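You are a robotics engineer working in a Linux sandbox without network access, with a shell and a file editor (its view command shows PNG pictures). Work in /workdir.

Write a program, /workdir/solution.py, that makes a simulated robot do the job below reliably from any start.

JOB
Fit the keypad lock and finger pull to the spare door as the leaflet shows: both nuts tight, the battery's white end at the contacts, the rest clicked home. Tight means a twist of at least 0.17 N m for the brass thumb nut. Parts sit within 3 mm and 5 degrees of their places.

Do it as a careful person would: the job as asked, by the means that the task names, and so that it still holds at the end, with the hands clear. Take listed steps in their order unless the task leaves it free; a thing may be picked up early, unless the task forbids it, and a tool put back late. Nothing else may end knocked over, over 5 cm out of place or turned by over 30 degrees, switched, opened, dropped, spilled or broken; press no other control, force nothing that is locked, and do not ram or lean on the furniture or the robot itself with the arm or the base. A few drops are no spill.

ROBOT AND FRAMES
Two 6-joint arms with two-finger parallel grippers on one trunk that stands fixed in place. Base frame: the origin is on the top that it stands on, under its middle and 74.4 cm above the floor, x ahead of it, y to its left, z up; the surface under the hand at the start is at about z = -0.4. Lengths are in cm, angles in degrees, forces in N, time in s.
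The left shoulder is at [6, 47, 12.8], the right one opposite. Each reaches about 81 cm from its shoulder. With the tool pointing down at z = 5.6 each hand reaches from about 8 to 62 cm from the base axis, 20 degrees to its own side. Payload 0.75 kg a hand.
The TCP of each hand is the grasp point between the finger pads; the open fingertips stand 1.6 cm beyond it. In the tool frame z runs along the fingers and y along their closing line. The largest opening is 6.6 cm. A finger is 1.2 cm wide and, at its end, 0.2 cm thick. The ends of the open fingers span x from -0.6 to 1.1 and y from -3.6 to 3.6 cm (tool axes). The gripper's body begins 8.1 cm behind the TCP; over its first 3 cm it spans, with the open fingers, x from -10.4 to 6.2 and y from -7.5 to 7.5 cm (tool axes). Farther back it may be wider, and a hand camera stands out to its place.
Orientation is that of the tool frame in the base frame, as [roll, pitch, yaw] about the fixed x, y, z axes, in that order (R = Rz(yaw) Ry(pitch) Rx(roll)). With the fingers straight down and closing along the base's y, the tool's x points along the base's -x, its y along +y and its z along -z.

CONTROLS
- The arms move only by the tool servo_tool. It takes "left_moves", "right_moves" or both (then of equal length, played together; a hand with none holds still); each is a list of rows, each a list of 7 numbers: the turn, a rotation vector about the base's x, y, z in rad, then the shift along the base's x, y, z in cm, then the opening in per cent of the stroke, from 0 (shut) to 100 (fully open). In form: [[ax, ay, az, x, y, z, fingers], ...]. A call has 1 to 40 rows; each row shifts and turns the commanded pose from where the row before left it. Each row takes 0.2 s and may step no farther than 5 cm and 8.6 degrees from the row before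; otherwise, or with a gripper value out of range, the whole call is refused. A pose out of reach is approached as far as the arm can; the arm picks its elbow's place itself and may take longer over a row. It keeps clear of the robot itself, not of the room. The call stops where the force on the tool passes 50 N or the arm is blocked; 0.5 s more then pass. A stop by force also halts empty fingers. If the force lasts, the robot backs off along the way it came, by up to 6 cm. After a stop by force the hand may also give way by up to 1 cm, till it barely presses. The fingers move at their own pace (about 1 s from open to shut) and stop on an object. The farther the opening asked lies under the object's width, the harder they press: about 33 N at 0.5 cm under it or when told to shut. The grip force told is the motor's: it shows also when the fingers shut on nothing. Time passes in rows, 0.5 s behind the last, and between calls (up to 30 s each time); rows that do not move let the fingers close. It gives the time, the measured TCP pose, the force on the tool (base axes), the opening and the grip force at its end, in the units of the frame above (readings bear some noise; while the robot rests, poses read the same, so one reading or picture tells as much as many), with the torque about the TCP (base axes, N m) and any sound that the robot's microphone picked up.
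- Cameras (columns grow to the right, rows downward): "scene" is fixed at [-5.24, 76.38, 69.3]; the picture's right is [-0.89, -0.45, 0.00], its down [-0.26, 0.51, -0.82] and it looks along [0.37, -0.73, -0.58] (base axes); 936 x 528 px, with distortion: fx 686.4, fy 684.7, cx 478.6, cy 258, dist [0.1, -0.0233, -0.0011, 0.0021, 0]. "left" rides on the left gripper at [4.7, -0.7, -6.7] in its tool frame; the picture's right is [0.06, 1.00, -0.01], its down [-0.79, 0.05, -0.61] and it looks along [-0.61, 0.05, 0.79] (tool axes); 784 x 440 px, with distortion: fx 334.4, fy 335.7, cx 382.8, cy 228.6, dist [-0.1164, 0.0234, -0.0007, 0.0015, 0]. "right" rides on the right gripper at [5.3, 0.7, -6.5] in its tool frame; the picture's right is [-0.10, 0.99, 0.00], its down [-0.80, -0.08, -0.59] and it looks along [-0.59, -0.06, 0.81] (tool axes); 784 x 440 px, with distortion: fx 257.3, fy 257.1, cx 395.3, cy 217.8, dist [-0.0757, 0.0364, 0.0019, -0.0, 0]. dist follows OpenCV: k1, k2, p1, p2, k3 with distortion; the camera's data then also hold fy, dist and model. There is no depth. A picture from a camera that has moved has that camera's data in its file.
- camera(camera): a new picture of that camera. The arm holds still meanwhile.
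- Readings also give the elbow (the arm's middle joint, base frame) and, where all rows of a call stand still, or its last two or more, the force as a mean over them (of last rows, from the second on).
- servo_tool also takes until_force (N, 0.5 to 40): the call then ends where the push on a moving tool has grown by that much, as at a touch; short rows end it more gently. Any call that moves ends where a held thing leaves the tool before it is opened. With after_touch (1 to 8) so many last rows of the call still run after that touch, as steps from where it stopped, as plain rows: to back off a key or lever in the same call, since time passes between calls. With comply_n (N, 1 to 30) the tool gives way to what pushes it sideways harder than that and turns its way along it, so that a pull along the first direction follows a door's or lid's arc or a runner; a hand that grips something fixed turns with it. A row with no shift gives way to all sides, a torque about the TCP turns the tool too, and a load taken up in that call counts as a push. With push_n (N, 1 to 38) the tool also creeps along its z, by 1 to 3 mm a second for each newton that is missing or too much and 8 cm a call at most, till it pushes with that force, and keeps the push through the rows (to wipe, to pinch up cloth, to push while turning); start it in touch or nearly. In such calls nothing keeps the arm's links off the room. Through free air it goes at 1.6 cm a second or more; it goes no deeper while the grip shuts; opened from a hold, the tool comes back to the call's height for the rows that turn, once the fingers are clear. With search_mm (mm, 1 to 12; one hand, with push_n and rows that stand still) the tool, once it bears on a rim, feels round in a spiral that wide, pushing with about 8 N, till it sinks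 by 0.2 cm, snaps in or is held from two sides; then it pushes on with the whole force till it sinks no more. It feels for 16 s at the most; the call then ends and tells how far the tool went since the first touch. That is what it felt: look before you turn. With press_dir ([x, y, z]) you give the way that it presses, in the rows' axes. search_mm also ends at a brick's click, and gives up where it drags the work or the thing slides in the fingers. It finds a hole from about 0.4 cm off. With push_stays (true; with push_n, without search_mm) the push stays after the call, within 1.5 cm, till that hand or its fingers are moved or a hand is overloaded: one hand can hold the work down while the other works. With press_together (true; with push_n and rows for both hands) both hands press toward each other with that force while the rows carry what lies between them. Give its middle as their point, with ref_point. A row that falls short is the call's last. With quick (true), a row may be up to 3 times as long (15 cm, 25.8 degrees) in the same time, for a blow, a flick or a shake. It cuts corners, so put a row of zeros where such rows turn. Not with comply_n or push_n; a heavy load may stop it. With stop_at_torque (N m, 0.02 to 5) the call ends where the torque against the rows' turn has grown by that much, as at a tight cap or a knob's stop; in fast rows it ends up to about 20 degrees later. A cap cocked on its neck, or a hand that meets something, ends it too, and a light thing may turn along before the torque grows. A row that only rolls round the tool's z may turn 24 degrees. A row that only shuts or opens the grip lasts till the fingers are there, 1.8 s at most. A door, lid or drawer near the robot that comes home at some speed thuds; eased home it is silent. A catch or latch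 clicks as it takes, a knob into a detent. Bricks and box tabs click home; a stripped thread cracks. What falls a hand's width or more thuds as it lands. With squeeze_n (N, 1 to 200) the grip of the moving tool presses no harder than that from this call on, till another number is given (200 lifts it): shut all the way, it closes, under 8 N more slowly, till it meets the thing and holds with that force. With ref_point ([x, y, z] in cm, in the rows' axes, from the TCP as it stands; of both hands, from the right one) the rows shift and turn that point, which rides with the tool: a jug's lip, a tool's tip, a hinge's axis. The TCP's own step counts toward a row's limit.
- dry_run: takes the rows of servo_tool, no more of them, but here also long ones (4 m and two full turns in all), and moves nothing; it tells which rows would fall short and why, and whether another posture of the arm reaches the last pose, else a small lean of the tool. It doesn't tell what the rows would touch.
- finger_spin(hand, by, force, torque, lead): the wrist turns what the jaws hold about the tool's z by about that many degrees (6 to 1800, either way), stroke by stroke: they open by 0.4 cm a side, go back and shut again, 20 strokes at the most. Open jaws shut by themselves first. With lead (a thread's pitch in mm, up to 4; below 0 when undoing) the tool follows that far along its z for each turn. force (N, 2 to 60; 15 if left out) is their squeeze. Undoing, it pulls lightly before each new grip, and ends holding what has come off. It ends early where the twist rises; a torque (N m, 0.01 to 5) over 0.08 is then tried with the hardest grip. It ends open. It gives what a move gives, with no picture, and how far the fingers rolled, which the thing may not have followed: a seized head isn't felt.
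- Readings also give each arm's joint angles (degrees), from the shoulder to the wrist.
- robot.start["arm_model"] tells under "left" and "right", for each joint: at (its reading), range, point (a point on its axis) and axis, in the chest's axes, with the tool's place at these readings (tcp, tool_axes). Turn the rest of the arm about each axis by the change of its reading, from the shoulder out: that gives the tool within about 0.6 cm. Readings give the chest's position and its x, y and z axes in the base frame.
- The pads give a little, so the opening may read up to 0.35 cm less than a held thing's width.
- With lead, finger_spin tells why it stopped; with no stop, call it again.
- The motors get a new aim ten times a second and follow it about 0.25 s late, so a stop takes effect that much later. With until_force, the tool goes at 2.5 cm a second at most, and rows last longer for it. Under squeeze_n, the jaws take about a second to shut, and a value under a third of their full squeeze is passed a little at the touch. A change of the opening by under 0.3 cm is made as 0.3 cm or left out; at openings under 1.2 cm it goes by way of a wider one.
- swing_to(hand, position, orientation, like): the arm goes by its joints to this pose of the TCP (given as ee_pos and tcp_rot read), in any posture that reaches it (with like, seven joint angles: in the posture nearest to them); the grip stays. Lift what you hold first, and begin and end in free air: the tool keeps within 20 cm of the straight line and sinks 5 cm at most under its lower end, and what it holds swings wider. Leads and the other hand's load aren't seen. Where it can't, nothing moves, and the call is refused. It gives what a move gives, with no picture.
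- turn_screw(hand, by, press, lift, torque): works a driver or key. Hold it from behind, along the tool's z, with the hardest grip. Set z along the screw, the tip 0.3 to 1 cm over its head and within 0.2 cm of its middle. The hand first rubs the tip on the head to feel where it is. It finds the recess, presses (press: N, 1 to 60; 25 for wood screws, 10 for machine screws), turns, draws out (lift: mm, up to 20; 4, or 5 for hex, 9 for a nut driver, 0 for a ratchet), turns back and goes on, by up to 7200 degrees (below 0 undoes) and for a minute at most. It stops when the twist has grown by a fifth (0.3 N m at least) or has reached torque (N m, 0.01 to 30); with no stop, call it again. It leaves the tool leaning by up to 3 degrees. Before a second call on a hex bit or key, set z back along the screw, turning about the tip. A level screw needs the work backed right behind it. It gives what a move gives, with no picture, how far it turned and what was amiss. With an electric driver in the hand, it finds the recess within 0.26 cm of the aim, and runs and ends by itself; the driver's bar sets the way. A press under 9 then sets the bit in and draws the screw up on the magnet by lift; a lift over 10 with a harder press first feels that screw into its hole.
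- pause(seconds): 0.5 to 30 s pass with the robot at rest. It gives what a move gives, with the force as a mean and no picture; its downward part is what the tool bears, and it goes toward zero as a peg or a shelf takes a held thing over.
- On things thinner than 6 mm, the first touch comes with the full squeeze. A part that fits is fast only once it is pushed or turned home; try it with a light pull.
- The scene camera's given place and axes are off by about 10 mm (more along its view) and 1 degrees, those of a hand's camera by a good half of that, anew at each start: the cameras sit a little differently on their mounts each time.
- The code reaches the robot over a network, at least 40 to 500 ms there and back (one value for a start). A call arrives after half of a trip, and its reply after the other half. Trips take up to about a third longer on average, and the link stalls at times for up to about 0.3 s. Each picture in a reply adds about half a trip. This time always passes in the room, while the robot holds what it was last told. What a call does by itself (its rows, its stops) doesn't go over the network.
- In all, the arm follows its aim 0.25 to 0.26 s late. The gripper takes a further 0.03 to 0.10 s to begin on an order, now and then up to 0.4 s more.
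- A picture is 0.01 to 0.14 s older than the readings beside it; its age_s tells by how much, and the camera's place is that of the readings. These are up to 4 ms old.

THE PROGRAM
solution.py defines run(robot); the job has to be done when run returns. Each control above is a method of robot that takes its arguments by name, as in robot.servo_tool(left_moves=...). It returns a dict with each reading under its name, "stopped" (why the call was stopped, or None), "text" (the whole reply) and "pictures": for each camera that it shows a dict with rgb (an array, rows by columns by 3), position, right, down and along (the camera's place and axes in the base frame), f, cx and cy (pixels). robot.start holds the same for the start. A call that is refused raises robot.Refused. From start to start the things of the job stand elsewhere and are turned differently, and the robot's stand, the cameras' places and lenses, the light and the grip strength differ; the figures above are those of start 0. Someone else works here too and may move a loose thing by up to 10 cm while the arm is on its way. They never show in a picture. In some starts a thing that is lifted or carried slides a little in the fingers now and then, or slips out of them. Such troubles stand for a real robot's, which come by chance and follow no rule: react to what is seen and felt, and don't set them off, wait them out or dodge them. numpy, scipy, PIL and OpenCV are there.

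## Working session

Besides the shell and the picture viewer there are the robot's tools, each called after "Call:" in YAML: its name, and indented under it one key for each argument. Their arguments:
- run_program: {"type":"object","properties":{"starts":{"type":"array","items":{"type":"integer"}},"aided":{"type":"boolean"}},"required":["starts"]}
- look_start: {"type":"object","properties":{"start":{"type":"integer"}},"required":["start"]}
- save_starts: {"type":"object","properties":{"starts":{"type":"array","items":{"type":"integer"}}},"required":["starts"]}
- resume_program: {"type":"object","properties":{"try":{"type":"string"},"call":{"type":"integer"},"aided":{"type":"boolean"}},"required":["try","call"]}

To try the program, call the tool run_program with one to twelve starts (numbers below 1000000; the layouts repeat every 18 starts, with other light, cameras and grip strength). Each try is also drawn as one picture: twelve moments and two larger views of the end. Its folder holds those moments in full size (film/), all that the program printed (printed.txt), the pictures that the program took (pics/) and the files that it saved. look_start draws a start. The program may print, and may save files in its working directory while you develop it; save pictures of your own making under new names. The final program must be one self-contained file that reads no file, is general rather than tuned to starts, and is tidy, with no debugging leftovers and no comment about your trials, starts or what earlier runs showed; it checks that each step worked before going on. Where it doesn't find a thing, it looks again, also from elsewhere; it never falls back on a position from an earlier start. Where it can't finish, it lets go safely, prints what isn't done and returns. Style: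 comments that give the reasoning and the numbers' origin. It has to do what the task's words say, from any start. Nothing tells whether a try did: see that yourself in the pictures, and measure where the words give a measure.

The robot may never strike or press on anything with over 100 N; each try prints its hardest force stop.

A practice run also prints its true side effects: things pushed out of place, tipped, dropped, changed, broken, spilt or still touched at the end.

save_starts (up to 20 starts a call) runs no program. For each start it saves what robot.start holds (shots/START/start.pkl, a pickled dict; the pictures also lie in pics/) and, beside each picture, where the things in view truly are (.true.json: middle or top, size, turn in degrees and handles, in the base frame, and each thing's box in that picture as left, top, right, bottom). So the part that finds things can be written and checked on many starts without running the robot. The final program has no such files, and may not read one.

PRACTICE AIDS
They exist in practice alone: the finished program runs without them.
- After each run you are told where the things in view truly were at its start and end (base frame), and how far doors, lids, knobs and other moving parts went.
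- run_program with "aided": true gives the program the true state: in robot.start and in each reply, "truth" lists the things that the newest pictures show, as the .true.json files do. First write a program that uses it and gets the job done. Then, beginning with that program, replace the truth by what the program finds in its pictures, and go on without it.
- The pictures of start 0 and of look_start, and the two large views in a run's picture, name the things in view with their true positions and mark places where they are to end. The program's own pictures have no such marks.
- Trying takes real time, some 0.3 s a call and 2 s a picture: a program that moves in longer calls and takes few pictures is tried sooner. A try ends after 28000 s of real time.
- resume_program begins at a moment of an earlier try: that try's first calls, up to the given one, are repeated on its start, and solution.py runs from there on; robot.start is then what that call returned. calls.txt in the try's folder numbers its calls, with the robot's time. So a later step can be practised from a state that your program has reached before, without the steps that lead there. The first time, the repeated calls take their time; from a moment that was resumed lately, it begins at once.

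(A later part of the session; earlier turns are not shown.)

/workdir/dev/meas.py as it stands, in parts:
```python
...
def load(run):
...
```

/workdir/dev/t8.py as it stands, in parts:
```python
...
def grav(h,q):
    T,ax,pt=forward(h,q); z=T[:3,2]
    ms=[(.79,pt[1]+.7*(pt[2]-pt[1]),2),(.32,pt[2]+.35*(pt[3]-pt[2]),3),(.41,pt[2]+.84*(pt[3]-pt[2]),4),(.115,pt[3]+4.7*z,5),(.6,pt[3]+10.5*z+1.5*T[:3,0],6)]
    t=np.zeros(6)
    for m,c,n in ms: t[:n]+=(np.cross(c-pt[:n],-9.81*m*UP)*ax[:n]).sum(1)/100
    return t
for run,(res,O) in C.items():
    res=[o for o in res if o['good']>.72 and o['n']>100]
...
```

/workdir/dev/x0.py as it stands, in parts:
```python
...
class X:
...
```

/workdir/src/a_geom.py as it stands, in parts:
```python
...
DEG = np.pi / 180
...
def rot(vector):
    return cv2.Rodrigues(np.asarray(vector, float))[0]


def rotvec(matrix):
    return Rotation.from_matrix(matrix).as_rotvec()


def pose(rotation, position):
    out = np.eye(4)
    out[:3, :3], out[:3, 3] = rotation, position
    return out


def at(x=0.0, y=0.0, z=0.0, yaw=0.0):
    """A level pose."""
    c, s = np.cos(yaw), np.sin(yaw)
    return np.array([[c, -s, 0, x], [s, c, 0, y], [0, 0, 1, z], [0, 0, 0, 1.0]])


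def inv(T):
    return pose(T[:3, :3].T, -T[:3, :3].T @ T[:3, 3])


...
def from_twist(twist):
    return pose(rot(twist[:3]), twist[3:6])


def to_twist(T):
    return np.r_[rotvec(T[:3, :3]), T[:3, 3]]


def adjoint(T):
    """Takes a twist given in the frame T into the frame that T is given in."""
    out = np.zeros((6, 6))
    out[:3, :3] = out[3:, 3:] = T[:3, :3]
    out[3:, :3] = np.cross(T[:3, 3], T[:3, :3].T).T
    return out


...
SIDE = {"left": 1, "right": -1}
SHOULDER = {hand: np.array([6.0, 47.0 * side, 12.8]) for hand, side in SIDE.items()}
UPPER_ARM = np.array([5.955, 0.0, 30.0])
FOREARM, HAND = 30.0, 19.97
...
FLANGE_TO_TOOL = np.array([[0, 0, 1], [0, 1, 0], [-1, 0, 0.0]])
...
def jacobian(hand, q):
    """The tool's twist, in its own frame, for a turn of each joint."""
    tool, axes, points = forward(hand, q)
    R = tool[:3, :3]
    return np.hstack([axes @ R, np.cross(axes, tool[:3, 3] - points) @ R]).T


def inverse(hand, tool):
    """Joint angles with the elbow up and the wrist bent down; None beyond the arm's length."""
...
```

```bash
cd /workdir; cat > dev/t7.py <<'E'
exec(open('dev/meas.py').read())
for run in('009_start15',):
    log=pickle.load(open(f'runs/{run}/log.pkl','rb')); h='left'
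    for n,a,d,c in [l for l in log if h+'_moves' in l[1]][14:60]:
        C=pose(c[h][1],c[h][0]); T=pose(Rotation.from_euler('xyz',d[h+'_tcp_rot'],degrees=True).as_matrix(),d[h+'_ee_pos'])
        print(len(a[h+'_moves']),(inverse(h,T)/DEG).round(0),((inverse(h,C)-inverse(h,T))/DEG).round(1),(T[:3,3]-C[:3,3]).round(1),(rotvec(T[:3,:3]@C[:3,:3].T)/DEG).round(1),d[h+'_wrist_force'])
E
python3 dev/t7.py | tr -s ' ' | sed 's/\. / /g'
cat > dev/t9.py <<'E'
exec(open('dev/t8.py').read().split('for run,(res')[0])
def links(h,q):
    s=SIDE[h]; return [pose(rot([0,0,-s*q[0]]),[0,0,0]),pose(rot([0,q[1],0]),[0,0,0]),pose(rot([0,q[2]-np.pi/2,0]),UPPER_ARM),pose(rot([-s*q[3],0,0]),[30,0,0]),pose(rot([0,q[4],0]),[0,0,0]),pose(rot([-s*q[5],0,0]),[0,0,0])@pose(FLANGE_TO_TOOL,[HAND,0,0])]
U=np.array([DEG]*3+[1]*3)
for run,(res,O) in C.items():
    res=[o for o in res if o['good']>.72 and o['n']>100]
    for o in res:
        o['g']=grav(o['h'],o['q']); o['L']=np.linalg.cholesky(np.linalg.inv(np.linalg.inv(o['H'])*1+np.diag([.0007**2]*3+[.02**2]*3))).T
    for mode in('geo','geo+grav','geo+grav+ecc','ecc','ecc+grav','ecc+ecc2+grav'):
        sg=np.zeros((12,6))+1e-4; sg[6]=[.3,.3,.1,.2,.05,.2]
        if 'geo' in mode: sg[:6]=[.5]*3+[.2]*3
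        for i,j in((1,2),(2,1),(3,1),(4,0),(5,1),(5,0)): sg[i,j]=3
        if 'grav' in mode: sg[7]=1
        if 'ecc' in mode: sg[8:10]=.7
        if 'ecc2' in mode: sg[10:12]=.3
        sg=np.r_[5,5,.05,5,sg.ravel(),sg.ravel()]; X=np.zeros(148); X[2]=z0=3.3-O[2,3]; X0=X.copy()
        for it in range(8):
            Js=[];rs=[]
            for o in res:
                k=4+72*(o['h']=='right'); p=X[k:k+72].reshape(12,6); B=[o['g'],np.sin(o['q']),np.cos(o['q']),np.sin(2*o['q']),np.cos(2*o['q'])]
                q=o['q']+sum(a*b for a,b in zip(p[7:],B))*DEG; W=O@at(*X[:3],X[3]*DEG)
                F=[at(*SHOULDER[o['h']])@from_twist(p[0]*U)]
                for l,t in zip(links(o['h'],q),p[1:7]): F.append(F[-1]@l@from_twist(t*U))
                TO=inv(F[-1])@W; T=o['M']@TO; A=adjoint(inv(TO)); J=np.zeros((6,148)); J[[3,4,5,2],[0,1,2,3]]=[1,1,1,DEG]
                Jq=-A@jacobian(o['h'],q)*DEG
                for j in range(12): J[:,k+6*j:k+6*j+6]=-adjoint(inv(W)@F[j])*U if j<7 else Jq*B[j-7]
                e=to_twist(inv(o['T'])@T); o['r']=np.linalg.solve(A,e); Js.append(o['L']@J); rs.append(o['L']@e)
            rs=np.array(rs); w=np.repeat(1/(1+(rs**2).mean(1)/(4 if it>1 else 1e4)),6); J=np.vstack(Js)
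            X-=np.linalg.solve(J.T@(J*w[:,None])+np.diag(1/sg**2),J.T@(w*rs.ravel())+(X-X0)/sg**2)
        R=np.median(abs(np.array([o['r'] for o in res])),0)*1.48
        print(run,mode,'mad',np.median(abs(rs)).round(2),(R[:3]/DEG).round(2),R[3:].round(2))
        if mode in('ecc+grav',) and '19' not in run: print(X[4:].reshape(2,12,6).transpose(1,0,2).reshape(12,12)[6:10].round(2))
E
python3 dev/t9.py
```

```text
4 [ 71 33 49 -19 87 102.] [-0.2 1.3 -2.5 1 1 -0.7] [-0 0.5 -0.1] [ 0.4 -0.9 0.2] [-3.4, 11.7, -3.2]
10 [36 29 58 37 92 93.] [-0.2 1.3 -0.6 1.1 0.7 -0.8] [-0 0.2 0.5] [ 0.4 -1.2 0.9] [0.8, -1.3, 2.7]
10 [ 63 35 34 -4 105 76.] [ 0 0.8 -1.1 0.3 0.3 -0.1] [-0 0.2 0.2] [ 0.1 -0.2 0.2] [-4.7, 8.5, -4.6]
5 [ 46 31 43 22 105 58.] [ 0.1 -0.5 -0.2 -0 0.1 -0.5] [ 0.2 -0 -0.5] [0.5 0.5 0.6] [1.9, -3.0, 0.0]
14 [ 77 6 98 -33 72 19.] [ 0.8 -0.1 0.7 -2 -0.4 1.8] [ 0 0.1 -0.1] [0.3 1.8 0.1] [2.1, -7.3, -0.4]
10 [43 7 94 23 65 5.] [ 0.3 0.6 -0.7 -0.9 -0.6 0.5] [-0.4 0.3 0.1] [-0.3 0.9 -0.2] [-6.1, 4.3, -1.7]
6 [29 5 81 29 90 -0.] [ 0.4 -0.9 0 -1 -0.9 -0.3] [-0 0 -0.5] [0.1 2.1 0.2] [0.2, -1.6, -3.7]
12 [ 49 26 52 8 99 -49.] [ 0.9 -1.4 2.5 -1.6 -3.4 -0.2] [0 0.4 0.2] [0.7 2.6 0.4] [-6.5, 8.1, -5.0]
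2 [ 49 26 52 8 99 -49.] [ 0.9 -1.4 2.5 -1.6 -3.4 -0.2] [0 0.4 0.2] [0.7 2.6 0.4] [-7.2, 7.9, -4.6]
7 [ 21 7 85 32 89 -55.] [ 0.4 -1.6 1.7 -0.9 -2.4 -0.4] [ 0.1 -0.1 -0 ] [-0.1 2.3 -0.5] [6.4, -2.6, 1.1]
12 [ 66 27 61 -22 85 -62.] [ 0.6 -1.2 2.7 -1.8 -3.6 1.4] [-0.1 0.3 0.1] [1.5 2.4 0.7] [-4.2, 9.7, -2.5]
4 [ 56 36 42 -5 98 -62.] [ 0.4 -2.1 4.2 -1.1 -4.4 1.3] [-0.2 0.2 0.2] [ 1.4 2.3 -0.7] [-6.4, 10.7, -4.2]
3 [ 49 39 41 3 96 -62.] [ 0.4 -2.4 4.7 -1.2 -4.5 0.6] [-0.1 0.1 0.2] [ 1 2.3 -0.6] [-2.3, 3.8, -0.7]
7 [ 65 13 83 -22 67 -68.] [ 0.9 -2.1 3.3 -2.5 -3.8 2.5] [ 0.2 0 -0.4] [2.3 2.7 0.4] [3.8, -7.1, 1.6]
6 [ 55 10 63 -10 92 -67.] [ 0.1 -2.1 3.5 -1.3 -3.8 1.6] [-0.3 -0.2 0 ] [ 1.6 2.3 -1 ] [-2.7, 4.1, -4.0]
6 [ 55 33 51 -5 93 -68.] [ 0.4 -1.5 3.2 -1.4 -3.8 0.6] [-0.2 0.1 0.2] [1 2.4 0 ] [-7.1, 8.9, -4.3]
5 [ 63 14 82 -19 69 -74.] [ 0.8 -2 3.1 -2.3 -3.6 1.9] [ 0.2 0 -0.4] [1.9 2.7 0.6] [3.6, -8.2, 1.7]
7 [ 39 16 70 14 85 -79.] [ 0.2 -1.3 2.3 -0.7 -3.6 0.3] [-0.3 0.1 0.1] [ 1 2.2 -1 ] [-7.1, 5.0, -3.3]
5 [ 52 27 60 -3 83 -82.] [ 0.4 -1.5 3.1 -1.2 -4.4 0.3] [-0.2 0.3 0.1] [1.5 2.7 0.3] [-5.9, 7.2, -3.3]
4 [ 54 20 75 -6 68 -91.] [ 0.5 -2.6 3.5 -1.1 -4.4 0.6] [ 0.2 0 -0.6] [2.3 2.8 0.5] [5.7, -7.8, 2.0]
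4 [ 49 2 88 3 67 -92.] [ 0.2 -2 3 -1 -4.1 0.6] [-0.1 -0.2 -0.1] [ 1.8 2.6 -0.6] [5.2, -5.9, 2.5]
4 [ 32 20 63 19 93 -102.] [ 0.2 -1.9 3.3 -0.3 -4.3 -0.7] [-0.2 0.2 0.1] [ 1.4 2.6 -0.6] [-5.8, 3.4, -2.7]
7 [ 47 -5 88 0 69 -110.] [ 0.5 -2.4 3.7 -0.8 -4.5 0.3] [ 0.3 -0.1 0 ] [1.9 2.7 0.2] [3.6, -4.6, 3.0]
6 [ 48 -7 119 10 34 -110.] [ 0.5 0.3 2.2 0.7 -4.6 -0.8] [0 0.3 0.8] [1.4 1.5 0.1] [0.8, -0.8, 1.9]
7 [ 42 6 75 9 77 -123.] [-0.4 -1.4 2.6 0.2 -3.9 -0.8] [-0.4 -0 0.1] [ 1.8 2.1 -0.2] [-5.5, 4.7, -4.3]
12 [ 50 18 61 6 90 -33.] [ 1 -0.8 1.5 -1.7 -2.4 1.1] [0 0.3 0.1] [ 0.3 2.1 -0.6] [-5.7, 8.0, -5.7]
13 [ 60 30 48 -0 102 59.] [ 0.2 0.5 -0.7 0.1 0.2 0.4] [0.1 0.2 0.1] [-0 -0.1 -0.2] [-4.8, 9.2, -4.0]
4 [ 64 34 51 4 106 64.] [ 0.2 1 -0.2 0.2 0.3 0.2] [0.2 0.1 0.7] [-0.9 -0.6 -0 ] [-0.1, -0.8, 2.2]
4 [ 60 31 48 0 102 60.] [-0.2 -0.8 -0.7 -0.1 0.2 -0.2] [-0.2 -0.1 -1.1] [ 1.1 0.8 -0 ] [-0.8, 0.1, -4.2]
4 [56 28 42 -4 99 56.] [-0.2 -1.7 0.9 -0.3 -0.5 -0 ] [ 0 -0.5 -1.1] [ 1 1 -0.2] [1.4, -4.7, 0.9]
4 [ 60 30 47 -0 102 60.] [ 0.2 0.8 -0.3 0.1 0.6 0.3] [0.2 0.1 0.6] [-0.9 -0.6 -0.1] [1.6, -1.9, 2.6]
4 [ 64 34 51 4 106 63.] [0.1 0.7 0.3 0.3 0.1 0.4] [0.2 0 0.7] [-0.8 -0.6 -0.3] [1.0, -1.5, 2.9]
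4 [ 60 32 47 -0 102 60.] [-0.3 -1.1 -0.4 0 0 -0.3] [-0.1 -0.2 -1.2] [1.3 0.7 0.1] [0.4, -0.5, -2.0]
4 [56 28 43 -4 98 56.] [-0.3 -1.4 0.2 -0.1 -0.1 -0.3] [-0.1 -0.5 -1.1] [ 1 0.8 -0.1] [0.9, -1.2, -2.8]
4 [ 60 30 46 -0 102 59.] [0.1 0.3 0.7 0.2 0.2 0.3] [ 0.2 -0.1 0.6] [-0.9 -0.7 -0.2] [-0.3, 0.3, 1.7]
2 [ 60 30 47 0 102 60.] [ 0.3 0.5 0.5 -0.1 0.3 0.5] [0.3 0 0.7] [-1.1 -0.6 -0.2] [1.0, -0.9, 2.3]
2 [ 60 31 47 0 103 60.] [ 0.2 0.2 0.4 0.2 -0.1 0.2] [0.2 0.1 0.4] [-0.4 -0.4 -0 ] [-1.4, 3.7, -1.0]
2 [ 60 31 47 1 103 60.] [ 0.3 0.3 0.5 -0.1 -0 0.4] [0.2 0.1 0.5] [-0.7 -0.3 -0.1] [-0.6, 1.4, 1.2]
2 [ 60 31 48 1 103 60.] [0.2 0.6 0.2 0.1 0.2 0.3] [0.2 0.1 0.7] [-0.9 -0.7 -0 ] [1.7, -1.4, 2.4]
2 [ 60 31 48 1 103 61.] [ 0.3 0.5 0.4 -0 0.2 0.2] [0.3 0 0.7] [-1 -0.5 0.1] [1.4, -0.7, 2.2]
2 [ 61 31 48 1 103 61.] [0.1 0.7 0 0.2 0.4 0 ] [0.1 0 0.6] [-0.9 -0.7 0.1] [1.9, -1.6, 2.0]
2 [ 61 31 48 1 104 61.] [0.1 0.6 0.1 0.3 0.1 0 ] [0.2 0.1 0.6] [-0.6 -0.7 0.1] [1.7, -2.2, 3.0]
2 [ 61 32 49 2 104 61.] [0.3 0.5 0.1 0.1 0.1 0.1] [0.2 0.1 0.4] [-0.6 -0.4 0.1] [-1.9, 5.8, -0.9]
2 [ 61 32 49 2 104 61.] [0.2 0.6 0 0.1 0.4 0.2] [0.2 0 0.5] [-0.9 -0.6 -0 ] [0.5, -0.6, 2.2]
2 [ 61 32 49 2 104 61.] [ 0 0.5 -0.4 -0.2 0.3 0 ] [-0.1 0 0.2] [-0.5 0 -0.1] [-3.1, 5.6, -1.8]
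2 [ 61 32 49 1 103 61.] [-0.2 0.3 -0.5 0.1 0.3 -0.2] [-0.2 -0 -0 ] [-0 -0.1 -0 ] [-1.6, 3.9, -2.4]
009_start15 geo mad 0.42 [0.11 0.1  0.05] [0.03 0.05 0.03]
009_start15 geo+grav mad 0.4 [0.11 0.1  0.05] [0.03 0.05 0.03]
009_start15 geo+grav+ecc mad 0.37 [0.09 0.09 0.07] [0.04 0.04 0.03]
009_start15 ecc mad 0.47 [0.1  0.11 0.08] [0.06 0.05 0.03]
009_start15 ecc+grav mad 0.48 [0.1  0.1  0.08] [0.05 0.04 0.03]
[[ 0.17 -0.13  0.01 -0.14  0.02  0.11 -0.12 -0.08  0.   -0.13  0.02  0.12]
 [ 0.    0.1  -0.13 -0.28 -0.16  0.29  0.    0.11  0.06 -0.21 -0.05  0.14]
 [ 0.38 -0.59  0.03 -0.3  -0.09 -0.    0.39 -0.26 -0.18 -0.08  0.03  0.  ]
 [ 0.07 -0.49  0.1   0.04  0.08  0.01 -0.05  0.03 -0.11  0.04 -0.07  0.  ]]
009_start15 ecc+ecc2+grav mad 0.49 [0.1  0.1  0.07] [0.05 0.05 0.03]
009_start1 geo mad 0.5 [0.09 0.09 0.07] [0.04 0.05 0.03]
009_start1 geo+grav mad 0.47 [0.09 0.09 0.08] [0.04 0.04 0.03]
009_start1 geo+grav+ecc mad 0.44 [0.09 0.1  0.06] [0.04 0.04 0.03]
009_start1 ecc mad 0.83 [0.15 0.29 0.08] [0.11 0.08 0.06]
009_start1 ecc+grav mad 0.77 [0.16 0.27 0.09] [0.11 0.07 0.06]
[[ 0.11 -0.08  0.   -0.16  0.02 -0.01  0.05  0.02  0.   -0.09  0.06 -0.01]
 [ 0.    0.09  0.08 -0.01 -0.24 -1.59  0.   -0.19  0.55  1.01 -0.05 -1.39]
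 [-0.27 -0.56 -0.04  0.31  0.05 -0.05 -0.14  1.19 -0.14  0.86  0.22 -0.  ]
 [-0.06 -0.07 -0.16  0.1  -0.04  0.06  0.07  0.95 -0.16 -0.98 -0.2   0.02]]
009_start1 ecc+ecc2+grav mad 0.76 [0.16 0.28 0.09] [0.1  0.07 0.06]
009_start19 geo mad 0.57 [0.12 0.11 0.06] [0.03 0.05 0.03]
009_start19 geo+grav mad 0.55 [0.12 0.11 0.07] [0.04 0.05 0.03]
009_start19 geo+grav+ecc mad 0.49 [0.11 0.11 0.06] [0.03 0.05 0.03]
009_start19 ecc mad 0.8 [0.16 0.27 0.1 ] [0.09 0.08 0.06]
009_start19 ecc+grav mad 0.84 [0.16 0.26 0.08] [0.09 0.08 0.06]
009_start19 ecc+ecc2+grav mad 0.8 [0.17 0.25 0.09] [0.09 0.07 0.06]
```

```bash
cd /workdir && ls -la . dev src runs && cat src/a_geom.py
```

```text
.:
total 40
drwxr-xr-x  8 agent agent 4096 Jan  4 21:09 .
drwxr-xr-x 22 root  root  4096 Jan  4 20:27 ..
drwxr-xr-x  2 agent agent 4096 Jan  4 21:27 dev
drwxr-xr-x  2 agent agent 4096 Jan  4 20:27 pics
drwxr-xr-x 18 agent agent 4096 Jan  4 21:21 runs
drwxr-xr-x 28 agent agent 4096 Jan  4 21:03 shots
-rw-r--r--  1 agent agent 8163 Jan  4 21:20 solution.py
drwxr-xr-x  2 agent agent 4096 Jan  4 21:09 src
drwxr-xr-x  3 agent agent 4096 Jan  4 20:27 start0

dev:
total 16508
drwxr-xr-x 2 agent agent    4096 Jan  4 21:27 .
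drwxr-xr-x 8 agent agent    4096 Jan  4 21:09 ..
-rw-r--r-- 1 agent agent 2536033 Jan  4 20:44 all_left0.png
-rw-r--r-- 1 agent agent 2556454 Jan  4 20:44 all_left1.png
-rw-r--r-- 1 agent agent 2313763 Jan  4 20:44 all_right0.png
-rw-r--r-- 1 agent agent 2466671 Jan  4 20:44 all_right1.png
-rw-r--r-- 1 agent agent 2807393 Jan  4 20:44 all_scene0.png
-rw-r--r-- 1 agent agent 2775374 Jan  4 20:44 all_scene1.png
-rw-r--r-- 1 agent agent  230079 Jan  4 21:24 cal.pkl
-rw-r--r-- 1 agent agent    1761 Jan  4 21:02 kin0.py
-rw-r--r-- 1 agent agent  506841 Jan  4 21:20 m.jpg
-rw-r--r-- 1 agent agent  423976 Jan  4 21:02 m2.jpg
-rw-r--r-- 1 agent agent  189792 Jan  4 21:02 m3.jpg
-rw-r--r-- 1 agent agent   10438 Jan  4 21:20 meas.py
-rw-r--r-- 1 agent agent    1181 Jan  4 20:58 mont.py
-rw-r--r-- 1 agent agent     728 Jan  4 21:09 t1.py
-rw-r--r-- 1 agent agent    1473 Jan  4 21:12 t2.py
-rw-r--r-- 1 agent agent    2355 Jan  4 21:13 t3.py
-rw-r--r-- 1 agent agent    1103 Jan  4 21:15 t4.py
-rw-r--r-- 1 agent agent    1153 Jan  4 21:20 t5.py
-rw-r--r-- 1 agent agent    1483 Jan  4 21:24 t6.py
-rw-r--r-- 1 agent agent     510 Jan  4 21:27 t7.py
-rw-r--r-- 1 agent agent    2553 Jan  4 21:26 t8.py
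-rw-r--r-- 1 agent agent    2399 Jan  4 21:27 t9.py
-rw-r--r-- 1 agent agent    1852 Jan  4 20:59 x0.py

runs:
total 72
drwxr-xr-x 18 agent agent 4096 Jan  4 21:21 .
drwxr-xr-x  8 agent agent 4096 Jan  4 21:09 ..
drwxr-xr-x  3 agent agent 4096 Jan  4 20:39 002_start1
drwxr-xr-x  4 agent agent 4096 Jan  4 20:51 003_start4
drwxr-xr-x  4 agent agent 4096 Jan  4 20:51 004_start4
drwxr-xr-x  4 agent agent 4096 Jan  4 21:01 005_start4
drwxr-xr-x  4 agent agent 4096 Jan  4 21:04 007_start0
drwxr-xr-x  4 agent agent 4096 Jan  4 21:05 007_start1
drwxr-xr-x  4 agent agent 4096 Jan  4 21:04 007_start15
drwxr-xr-x  4 agent agent 4096 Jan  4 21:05 007_start2
drwxr-xr-x  4 agent agent 4096 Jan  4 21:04 007_start6
drwxr-xr-x  4 agent agent 4096 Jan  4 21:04 007_start9
drwxr-xr-x  4 agent agent 4096 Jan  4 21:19 008_start16
drwxr-xr-x  4 agent agent 4096 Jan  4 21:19 008_start2
drwxr-xr-x  4 agent agent 4096 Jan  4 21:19 008_start6
drwxr-xr-x  4 agent agent 4096 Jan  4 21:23 009_start1
drwxr-xr-x  4 agent agent 4096 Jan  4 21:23 009_start15
drwxr-xr-x  4 agent agent 4096 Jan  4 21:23 009_start19

src:
total 24
drwxr-xr-x 2 agent agent 4096 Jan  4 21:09 .
drwxr-xr-x 8 agent agent 4096 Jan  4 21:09 ..
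-rw-r--r-- 1 agent agent 4472 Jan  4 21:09 a_geom.py
-rw-r--r-- 1 agent agent 4362 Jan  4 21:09 b_vision.py
import cv2
import numpy as np
from scipy.ndimage import gaussian_filter1d
from scipy.spatial.transform import Rotation

# ------------------------------------------------------------------------------------------
# Poses: 4 x 4 matrices in cm. A small change of pose is a twist (turn in rad, shift in cm).
# ------------------------------------------------------------------------------------------

DEG = np.pi / 180
UP = np.array([0.0, 0.0, 1.0])


def rot(vector):
    return cv2.Rodrigues(np.asarray(vector, float))[0]


def rotvec(matrix):
    return Rotation.from_matrix(matrix).as_rotvec()


def pose(rotation, position):
    out = np.eye(4)
    out[:3, :3], out[:3, 3] = rotation, position
    return out


def at(x=0.0, y=0.0, z=0.0, yaw=0.0):
    """A level pose."""
    c, s = np.cos(yaw), np.sin(yaw)
    return np.array([[c, -s, 0, x], [s, c, 0, y], [0, 0, 1, z], [0, 0, 0, 1.0]])


def inv(T):
    return pose(T[:3, :3].T, -T[:3, :3].T @ T[:3, 3])


def place(T, points):
    return np.asarray(points) @ T[:3, :3].T + T[:3, 3]


def yaw_of(T):
    return np.arctan2(T[1, 0], T[0, 0])


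def wrap(angle, period=2 * np.pi):
    return (angle + period / 2) % period - period / 2


def from_twist(twist):
    return pose(rot(twist[:3]), twist[3:6])


def to_twist(T):
    return np.r_[rotvec(T[:3, :3]), T[:3, 3]]


def adjoint(T):
    """Takes a twist given in the frame T into the frame that T is given in."""
    out = np.zeros((6, 6))
    out[:3, :3] = out[3:, 3:] = T[:3, :3]
    out[3:, :3] = np.cross(T[:3, 3], T[:3, :3].T).T
    return out


def norm(vectors):
    return np.linalg.norm(vectors, axis=-1)


def unit(vectors):
    return vectors / np.maximum(norm(vectors), 1e-9)[..., None]


# ------------------------------------------------------------------------------------------
# The arm. The lengths are those of robot.start["arm_model"], with its fixed third joint left
# out: waist, shoulder, elbow, forearm roll, wrist pitch, wrist roll.
# ------------------------------------------------------------------------------------------

SIDE = {"left": 1, "right": -1}
SHOULDER = {hand: np.array([6.0, 47.0 * side, 12.8]) for hand, side in SIDE.items()}
UPPER_ARM = np.array([5.955, 0.0, 30.0])
FOREARM, HAND = 30.0, 19.97
JOINT_LOW = np.array([-175, -104, 2, -175, -105, -175]) * DEG
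JOINT_HIGH = np.array([175, 70, 178, 175, 126, 175]) * DEG
FLANGE_TO_TOOL = np.array([[0, 0, 1], [0, 1, 0], [-1, 0, 0.0]])
DOWN = pose(np.diag([-1.0, 1, -1]), [0, 0, 0])  # fingers down, the camera looking along +x


def forward(hand, q):
    """The tool's pose, the six joint axes and a point on each axis."""
    side = SIDE[hand]
    waist = rot([0, 0, -side * q[0]])
    upper = waist @ rot([0, q[1], 0])
    fore = upper @ rot([0, q[2] - np.pi / 2, 0]) @ rot([-side * q[3], 0, 0])
    flange = fore @ rot([0, q[4], 0]) @ rot([-side * q[5], 0, 0])
    shoulder = SHOULDER[hand]
    elbow = shoulder + upper @ UPPER_ARM
    wrist = elbow + FOREARM * fore[:, 0]
    axes = np.array([-side * UP, waist[:, 1], waist[:, 1],
                     -side * fore[:, 0], fore[:, 1], -side * flange[:, 0]])
    points = np.array([shoulder, shoulder, elbow, wrist, wrist, wrist])
    return pose(flange @ FLANGE_TO_TOOL, wrist + HAND * flange[:, 0]), axes, points


def jacobian(hand, q):
    """The tool's twist, in its own frame, for a turn of each joint."""
    tool, axes, points = forward(hand, q)
    R = tool[:3, :3]
    return np.hstack([axes @ R, np.cross(axes, tool[:3, 3] - points) @ R]).T


def inverse(hand, tool):
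    """Joint angles with the elbow up and the wrist bent down; None beyond the arm's length."""
    side = SIDE[hand]
    reach = tool[:3, 3] - HAND * tool[:3, 2] - SHOULDER[hand]
    upper, span = norm(UPPER_ARM), norm(reach)
    if not 1.0 < span < upper + FOREARM:
        return None
    heading = np.arctan2(reach[1], reach[0])
    crook = np.arctan2(UPPER_ARM[0], UPPER_ARM[2])
    shoulder = (np.arctan2(norm(reach[:2]), reach[2]) - crook
                - np.arccos((upper**2 + span**2 - FOREARM**2) / (2 * upper * span)))
    elbow = np.pi + crook - np.arccos((upper**2 + FOREARM**2 - span**2) / (2 * upper * FOREARM))
    fore = rot([0, 0, heading]) @ rot([0, shoulder + elbow - np.pi / 2, 0])
    M = fore.T @ tool[:3, :3] @ FLANGE_TO_TOOL.T
    return np.array([-side * heading, shoulder, elbow, -side * np.arctan2(M[1, 0], -M[2, 0]),
                     np.arccos(np.clip(M[0, 0], -1, 1)), -side * np.arctan2(M[0, 1], M[0, 2])])
```

```bash
cd /workdir && cat src/b_vision.py && cat dev/x0.py
```

```text
# ------------------------------------------------------------------------------------------
# Shapes. Every thing is a few upright convex prisms. Its edges are rows of
# [point (3), tangent (3), outward direction (3), shade, length, stretch]: the picture is more
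# of that shade inside the edge than outside, and a stretch is one straight side or one circle.
# ------------------------------------------------------------------------------------------

DARK, LIGHT, BLUE, BRASS, RED, GREEN, ANY = range(7)
# Mixes of red, green and blue. Those of the colours are nought on greys, so shadows drop out.
SHADES = np.array([[-1 / 3] * 3, [1 / 3] * 3, [-1, 0, 1], [0.5, 0.5, -1], [1, -1, 0],
                   [-0.8, 1, -0.2], [0, 0, 0]], np.float32)


def rect(length, width, x=0.0, y=0.0):
    return np.array([[1, -1], [1, 1], [-1, 1], [-1, -1]]) * [length / 2, width / 2] + [x, y]


def disc(diameter, x=0.0, y=0.0, sides=24):
    """A polygon whose sides touch the circle."""
    angles = (np.arange(sides) + 0.5) * 2 * np.pi / sides
    return np.c_[np.cos(angles), np.sin(angles)] * diameter / 2 / np.cos(np.pi / sides) + [x, y]


def walls(polygon):
    """The sides of an anticlockwise polygon and their outward normals."""
    sides = np.roll(polygon, -1, axis=0) - polygon
    return sides, unit(sides[:, ::-1] * [1, -1])


def line(start, end, outward, shade, step=0.3):
    start, end = np.asarray(start, float), np.asarray(end, float)
    length = norm(end - start)
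    count = max(1, int(length / step + 0.437))
    rows = np.empty((count, 12))
    rows[:, :3] = start + np.outer((np.arange(count) + 1) / (count + 1), end - start)
    rows[:, 3:] = *((end - start) / length), *outward, shade, length / (count + 1), 0
    rows[0, 11] = 1
    return rows


def rim(polygon, height, shade, step=0.3, keep=None):
    """The edges round a polygon; each side may lie at a height of its own."""
    sides, normals = walls(polygon)
    heights = np.broadcast_to(height, len(polygon))
    keep = np.ones(len(polygon), bool) if keep is None else np.asarray(keep, bool)
    if len(polygon) > 8:
        zeros = np.zeros(len(polygon))
        rows = np.c_[polygon + sides / 2, heights, unit(sides), zeros, normals, zeros,
                     zeros + shade, norm(sides), zeros][keep]
        rows[::6, 11] = 1
        return rows
    return np.vstack([np.empty((0, 12))] + [
        line([*corner, z], [*(corner + side), z], [*normal, 0], shade, step)
        for corner, side, normal, z, kept in zip(polygon, sides, normals, heights, keep) if kept])


def facing(polygon, eye):
    return ((eye[:2] - polygon) * walls(polygon)[1]).sum(1) > 0


def silhouette(polygon, low, high, eye, shade, step=0.3, foot=True):
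    """The outline of a prism seen from above and aside."""
    front = facing(polygon, eye)
    normals = walls(polygon)[1]
    rows = [rim(polygon, np.where(front, low, high), shade, step, foot | ~front)]
    for i in np.flatnonzero(front != np.roll(front, 1)):
        outward = [*(normals[i] + normals[i - 1]), 0]
        rows.append(line([*polygon[i], low], [*polygon[i], high], outward, shade, step))
    return np.vstack(rows)


def floor_seen(polygon, low, high, eye, shade):
    """The outline of what shows of a pit's floor: near walls by their top, far ones by the foot."""
    near = facing(polygon, eye)
    rows = rim(polygon, np.where(near, high, low), shade)
    rays = rows[:, :3] - eye
    normals = walls(polygon)[1]
    keep = np.ones(len(rows), bool)
    for z in (low, high):
        hits = eye[:2] + rays[:, :2] * ((z - eye[2]) / rays[:, 2:])
        keep &= (hits @ normals.T - (polygon * normals).sum(1)).max(1) < 0.01
    return rows[keep]


def hidden(points, eye, solids, margin=-0.03):
    """Which points lie behind one of the prisms (polygon, low, high), grown by the margin."""
    out = np.zeros(len(points), bool)
    for polygon, low, high in solids:
        normals = walls(polygon)[1]
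        faces = np.vstack([np.c_[normals, np.zeros(len(normals))], UP, -UP])
        room = np.r_[(polygon * normals).sum(1), high, -low] + margin - faces @ eye
        rate = (points - eye) @ faces.T + 1e-12
        crossing = room / rate
        enter = np.where(rate < 0, crossing, 0).max(1)
        leave = np.where(rate > 0, crossing, 1).min(1)
        out |= np.maximum(enter, 0) < np.minimum(leave, 1)
    return out


import numpy as np, pickle
from scipy.spatial.transform import Rotation as Rot
def Rof(r): return Rot.from_euler('xyz',r,degrees=True).as_matrix()
DOWN=np.diag([-1.,1,-1])
def Rz(a): return Rot.from_euler('z',a,degrees=True).as_matrix()
def Ry(a): return Rot.from_euler('y',a,degrees=True).as_matrix()
def Rx(a): return Rot.from_euler('x',a,degrees=True).as_matrix()
class X:
    def __init__(s,robot):
        s.r=robot; st=robot.start; s.log=[]; s.last=st
        s.cmd={h:[np.array(st[h+'_ee_pos']),Rof(st[h+'_tcp_rot'])] for h in('left','right')}
        s.g={'left':100,'right':100}
        s.rec('start',{},st)
        if 'truth' in st:
            t=st['truth']; t=t if isinstance(t,list) else t['things']
            s.T={}
            for x in t: s.T.setdefault(x['name'].split()[-1],[]).append(x)
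    def rec(s,n,a,r):
        d={k:v for k,v in r.items() if k!='pictures'}
        d['pictures']={c:{k:v for k,v in p.items() if k!='rgb'} for c,p in r['pictures'].items()}
        s.log.append((n,a,d,{h:[c.copy() for c in s.cmd[h]] for h in s.cmd}))
    def call(s,n,**a):
        r=getattr(s.r,n)(**a); s.rec(n,a,r)
        if 't' in r: s.last=r
        return r
    def go(s,h,p,R,g=None,hold=1,step=3,**k):
        if g is not None: s.g[h]=g
        p0,R0=s.cmd[h]; dp=np.array(p)-p0; rv=Rot.from_matrix(R@R0.T).as_rotvec()
        n=int(max(np.linalg.norm(dp)/step,np.degrees(np.linalg.norm(rv))/7))+1
        rows=[list(rv/n)+list(dp/n)+[s.g[h]]]*n+[[0]*6+[s.g[h]]]*hold
        s.cmd[h]=[np.array(p,float),R]
        r=s.call('servo_tool',**{h+'_moves':rows},**k)
        if r['stopped'] or 'out of reach' in r['text']: print('!!',h,np.round(p,1),r['stopped'],[l for l in r['text'].split('\n') if 'reach' in l])
        return r
    def pic(s,h): return s.call('camera',camera=h)
    def save(s): pickle.dump(s.log,open('log.pkl','wb'))
```

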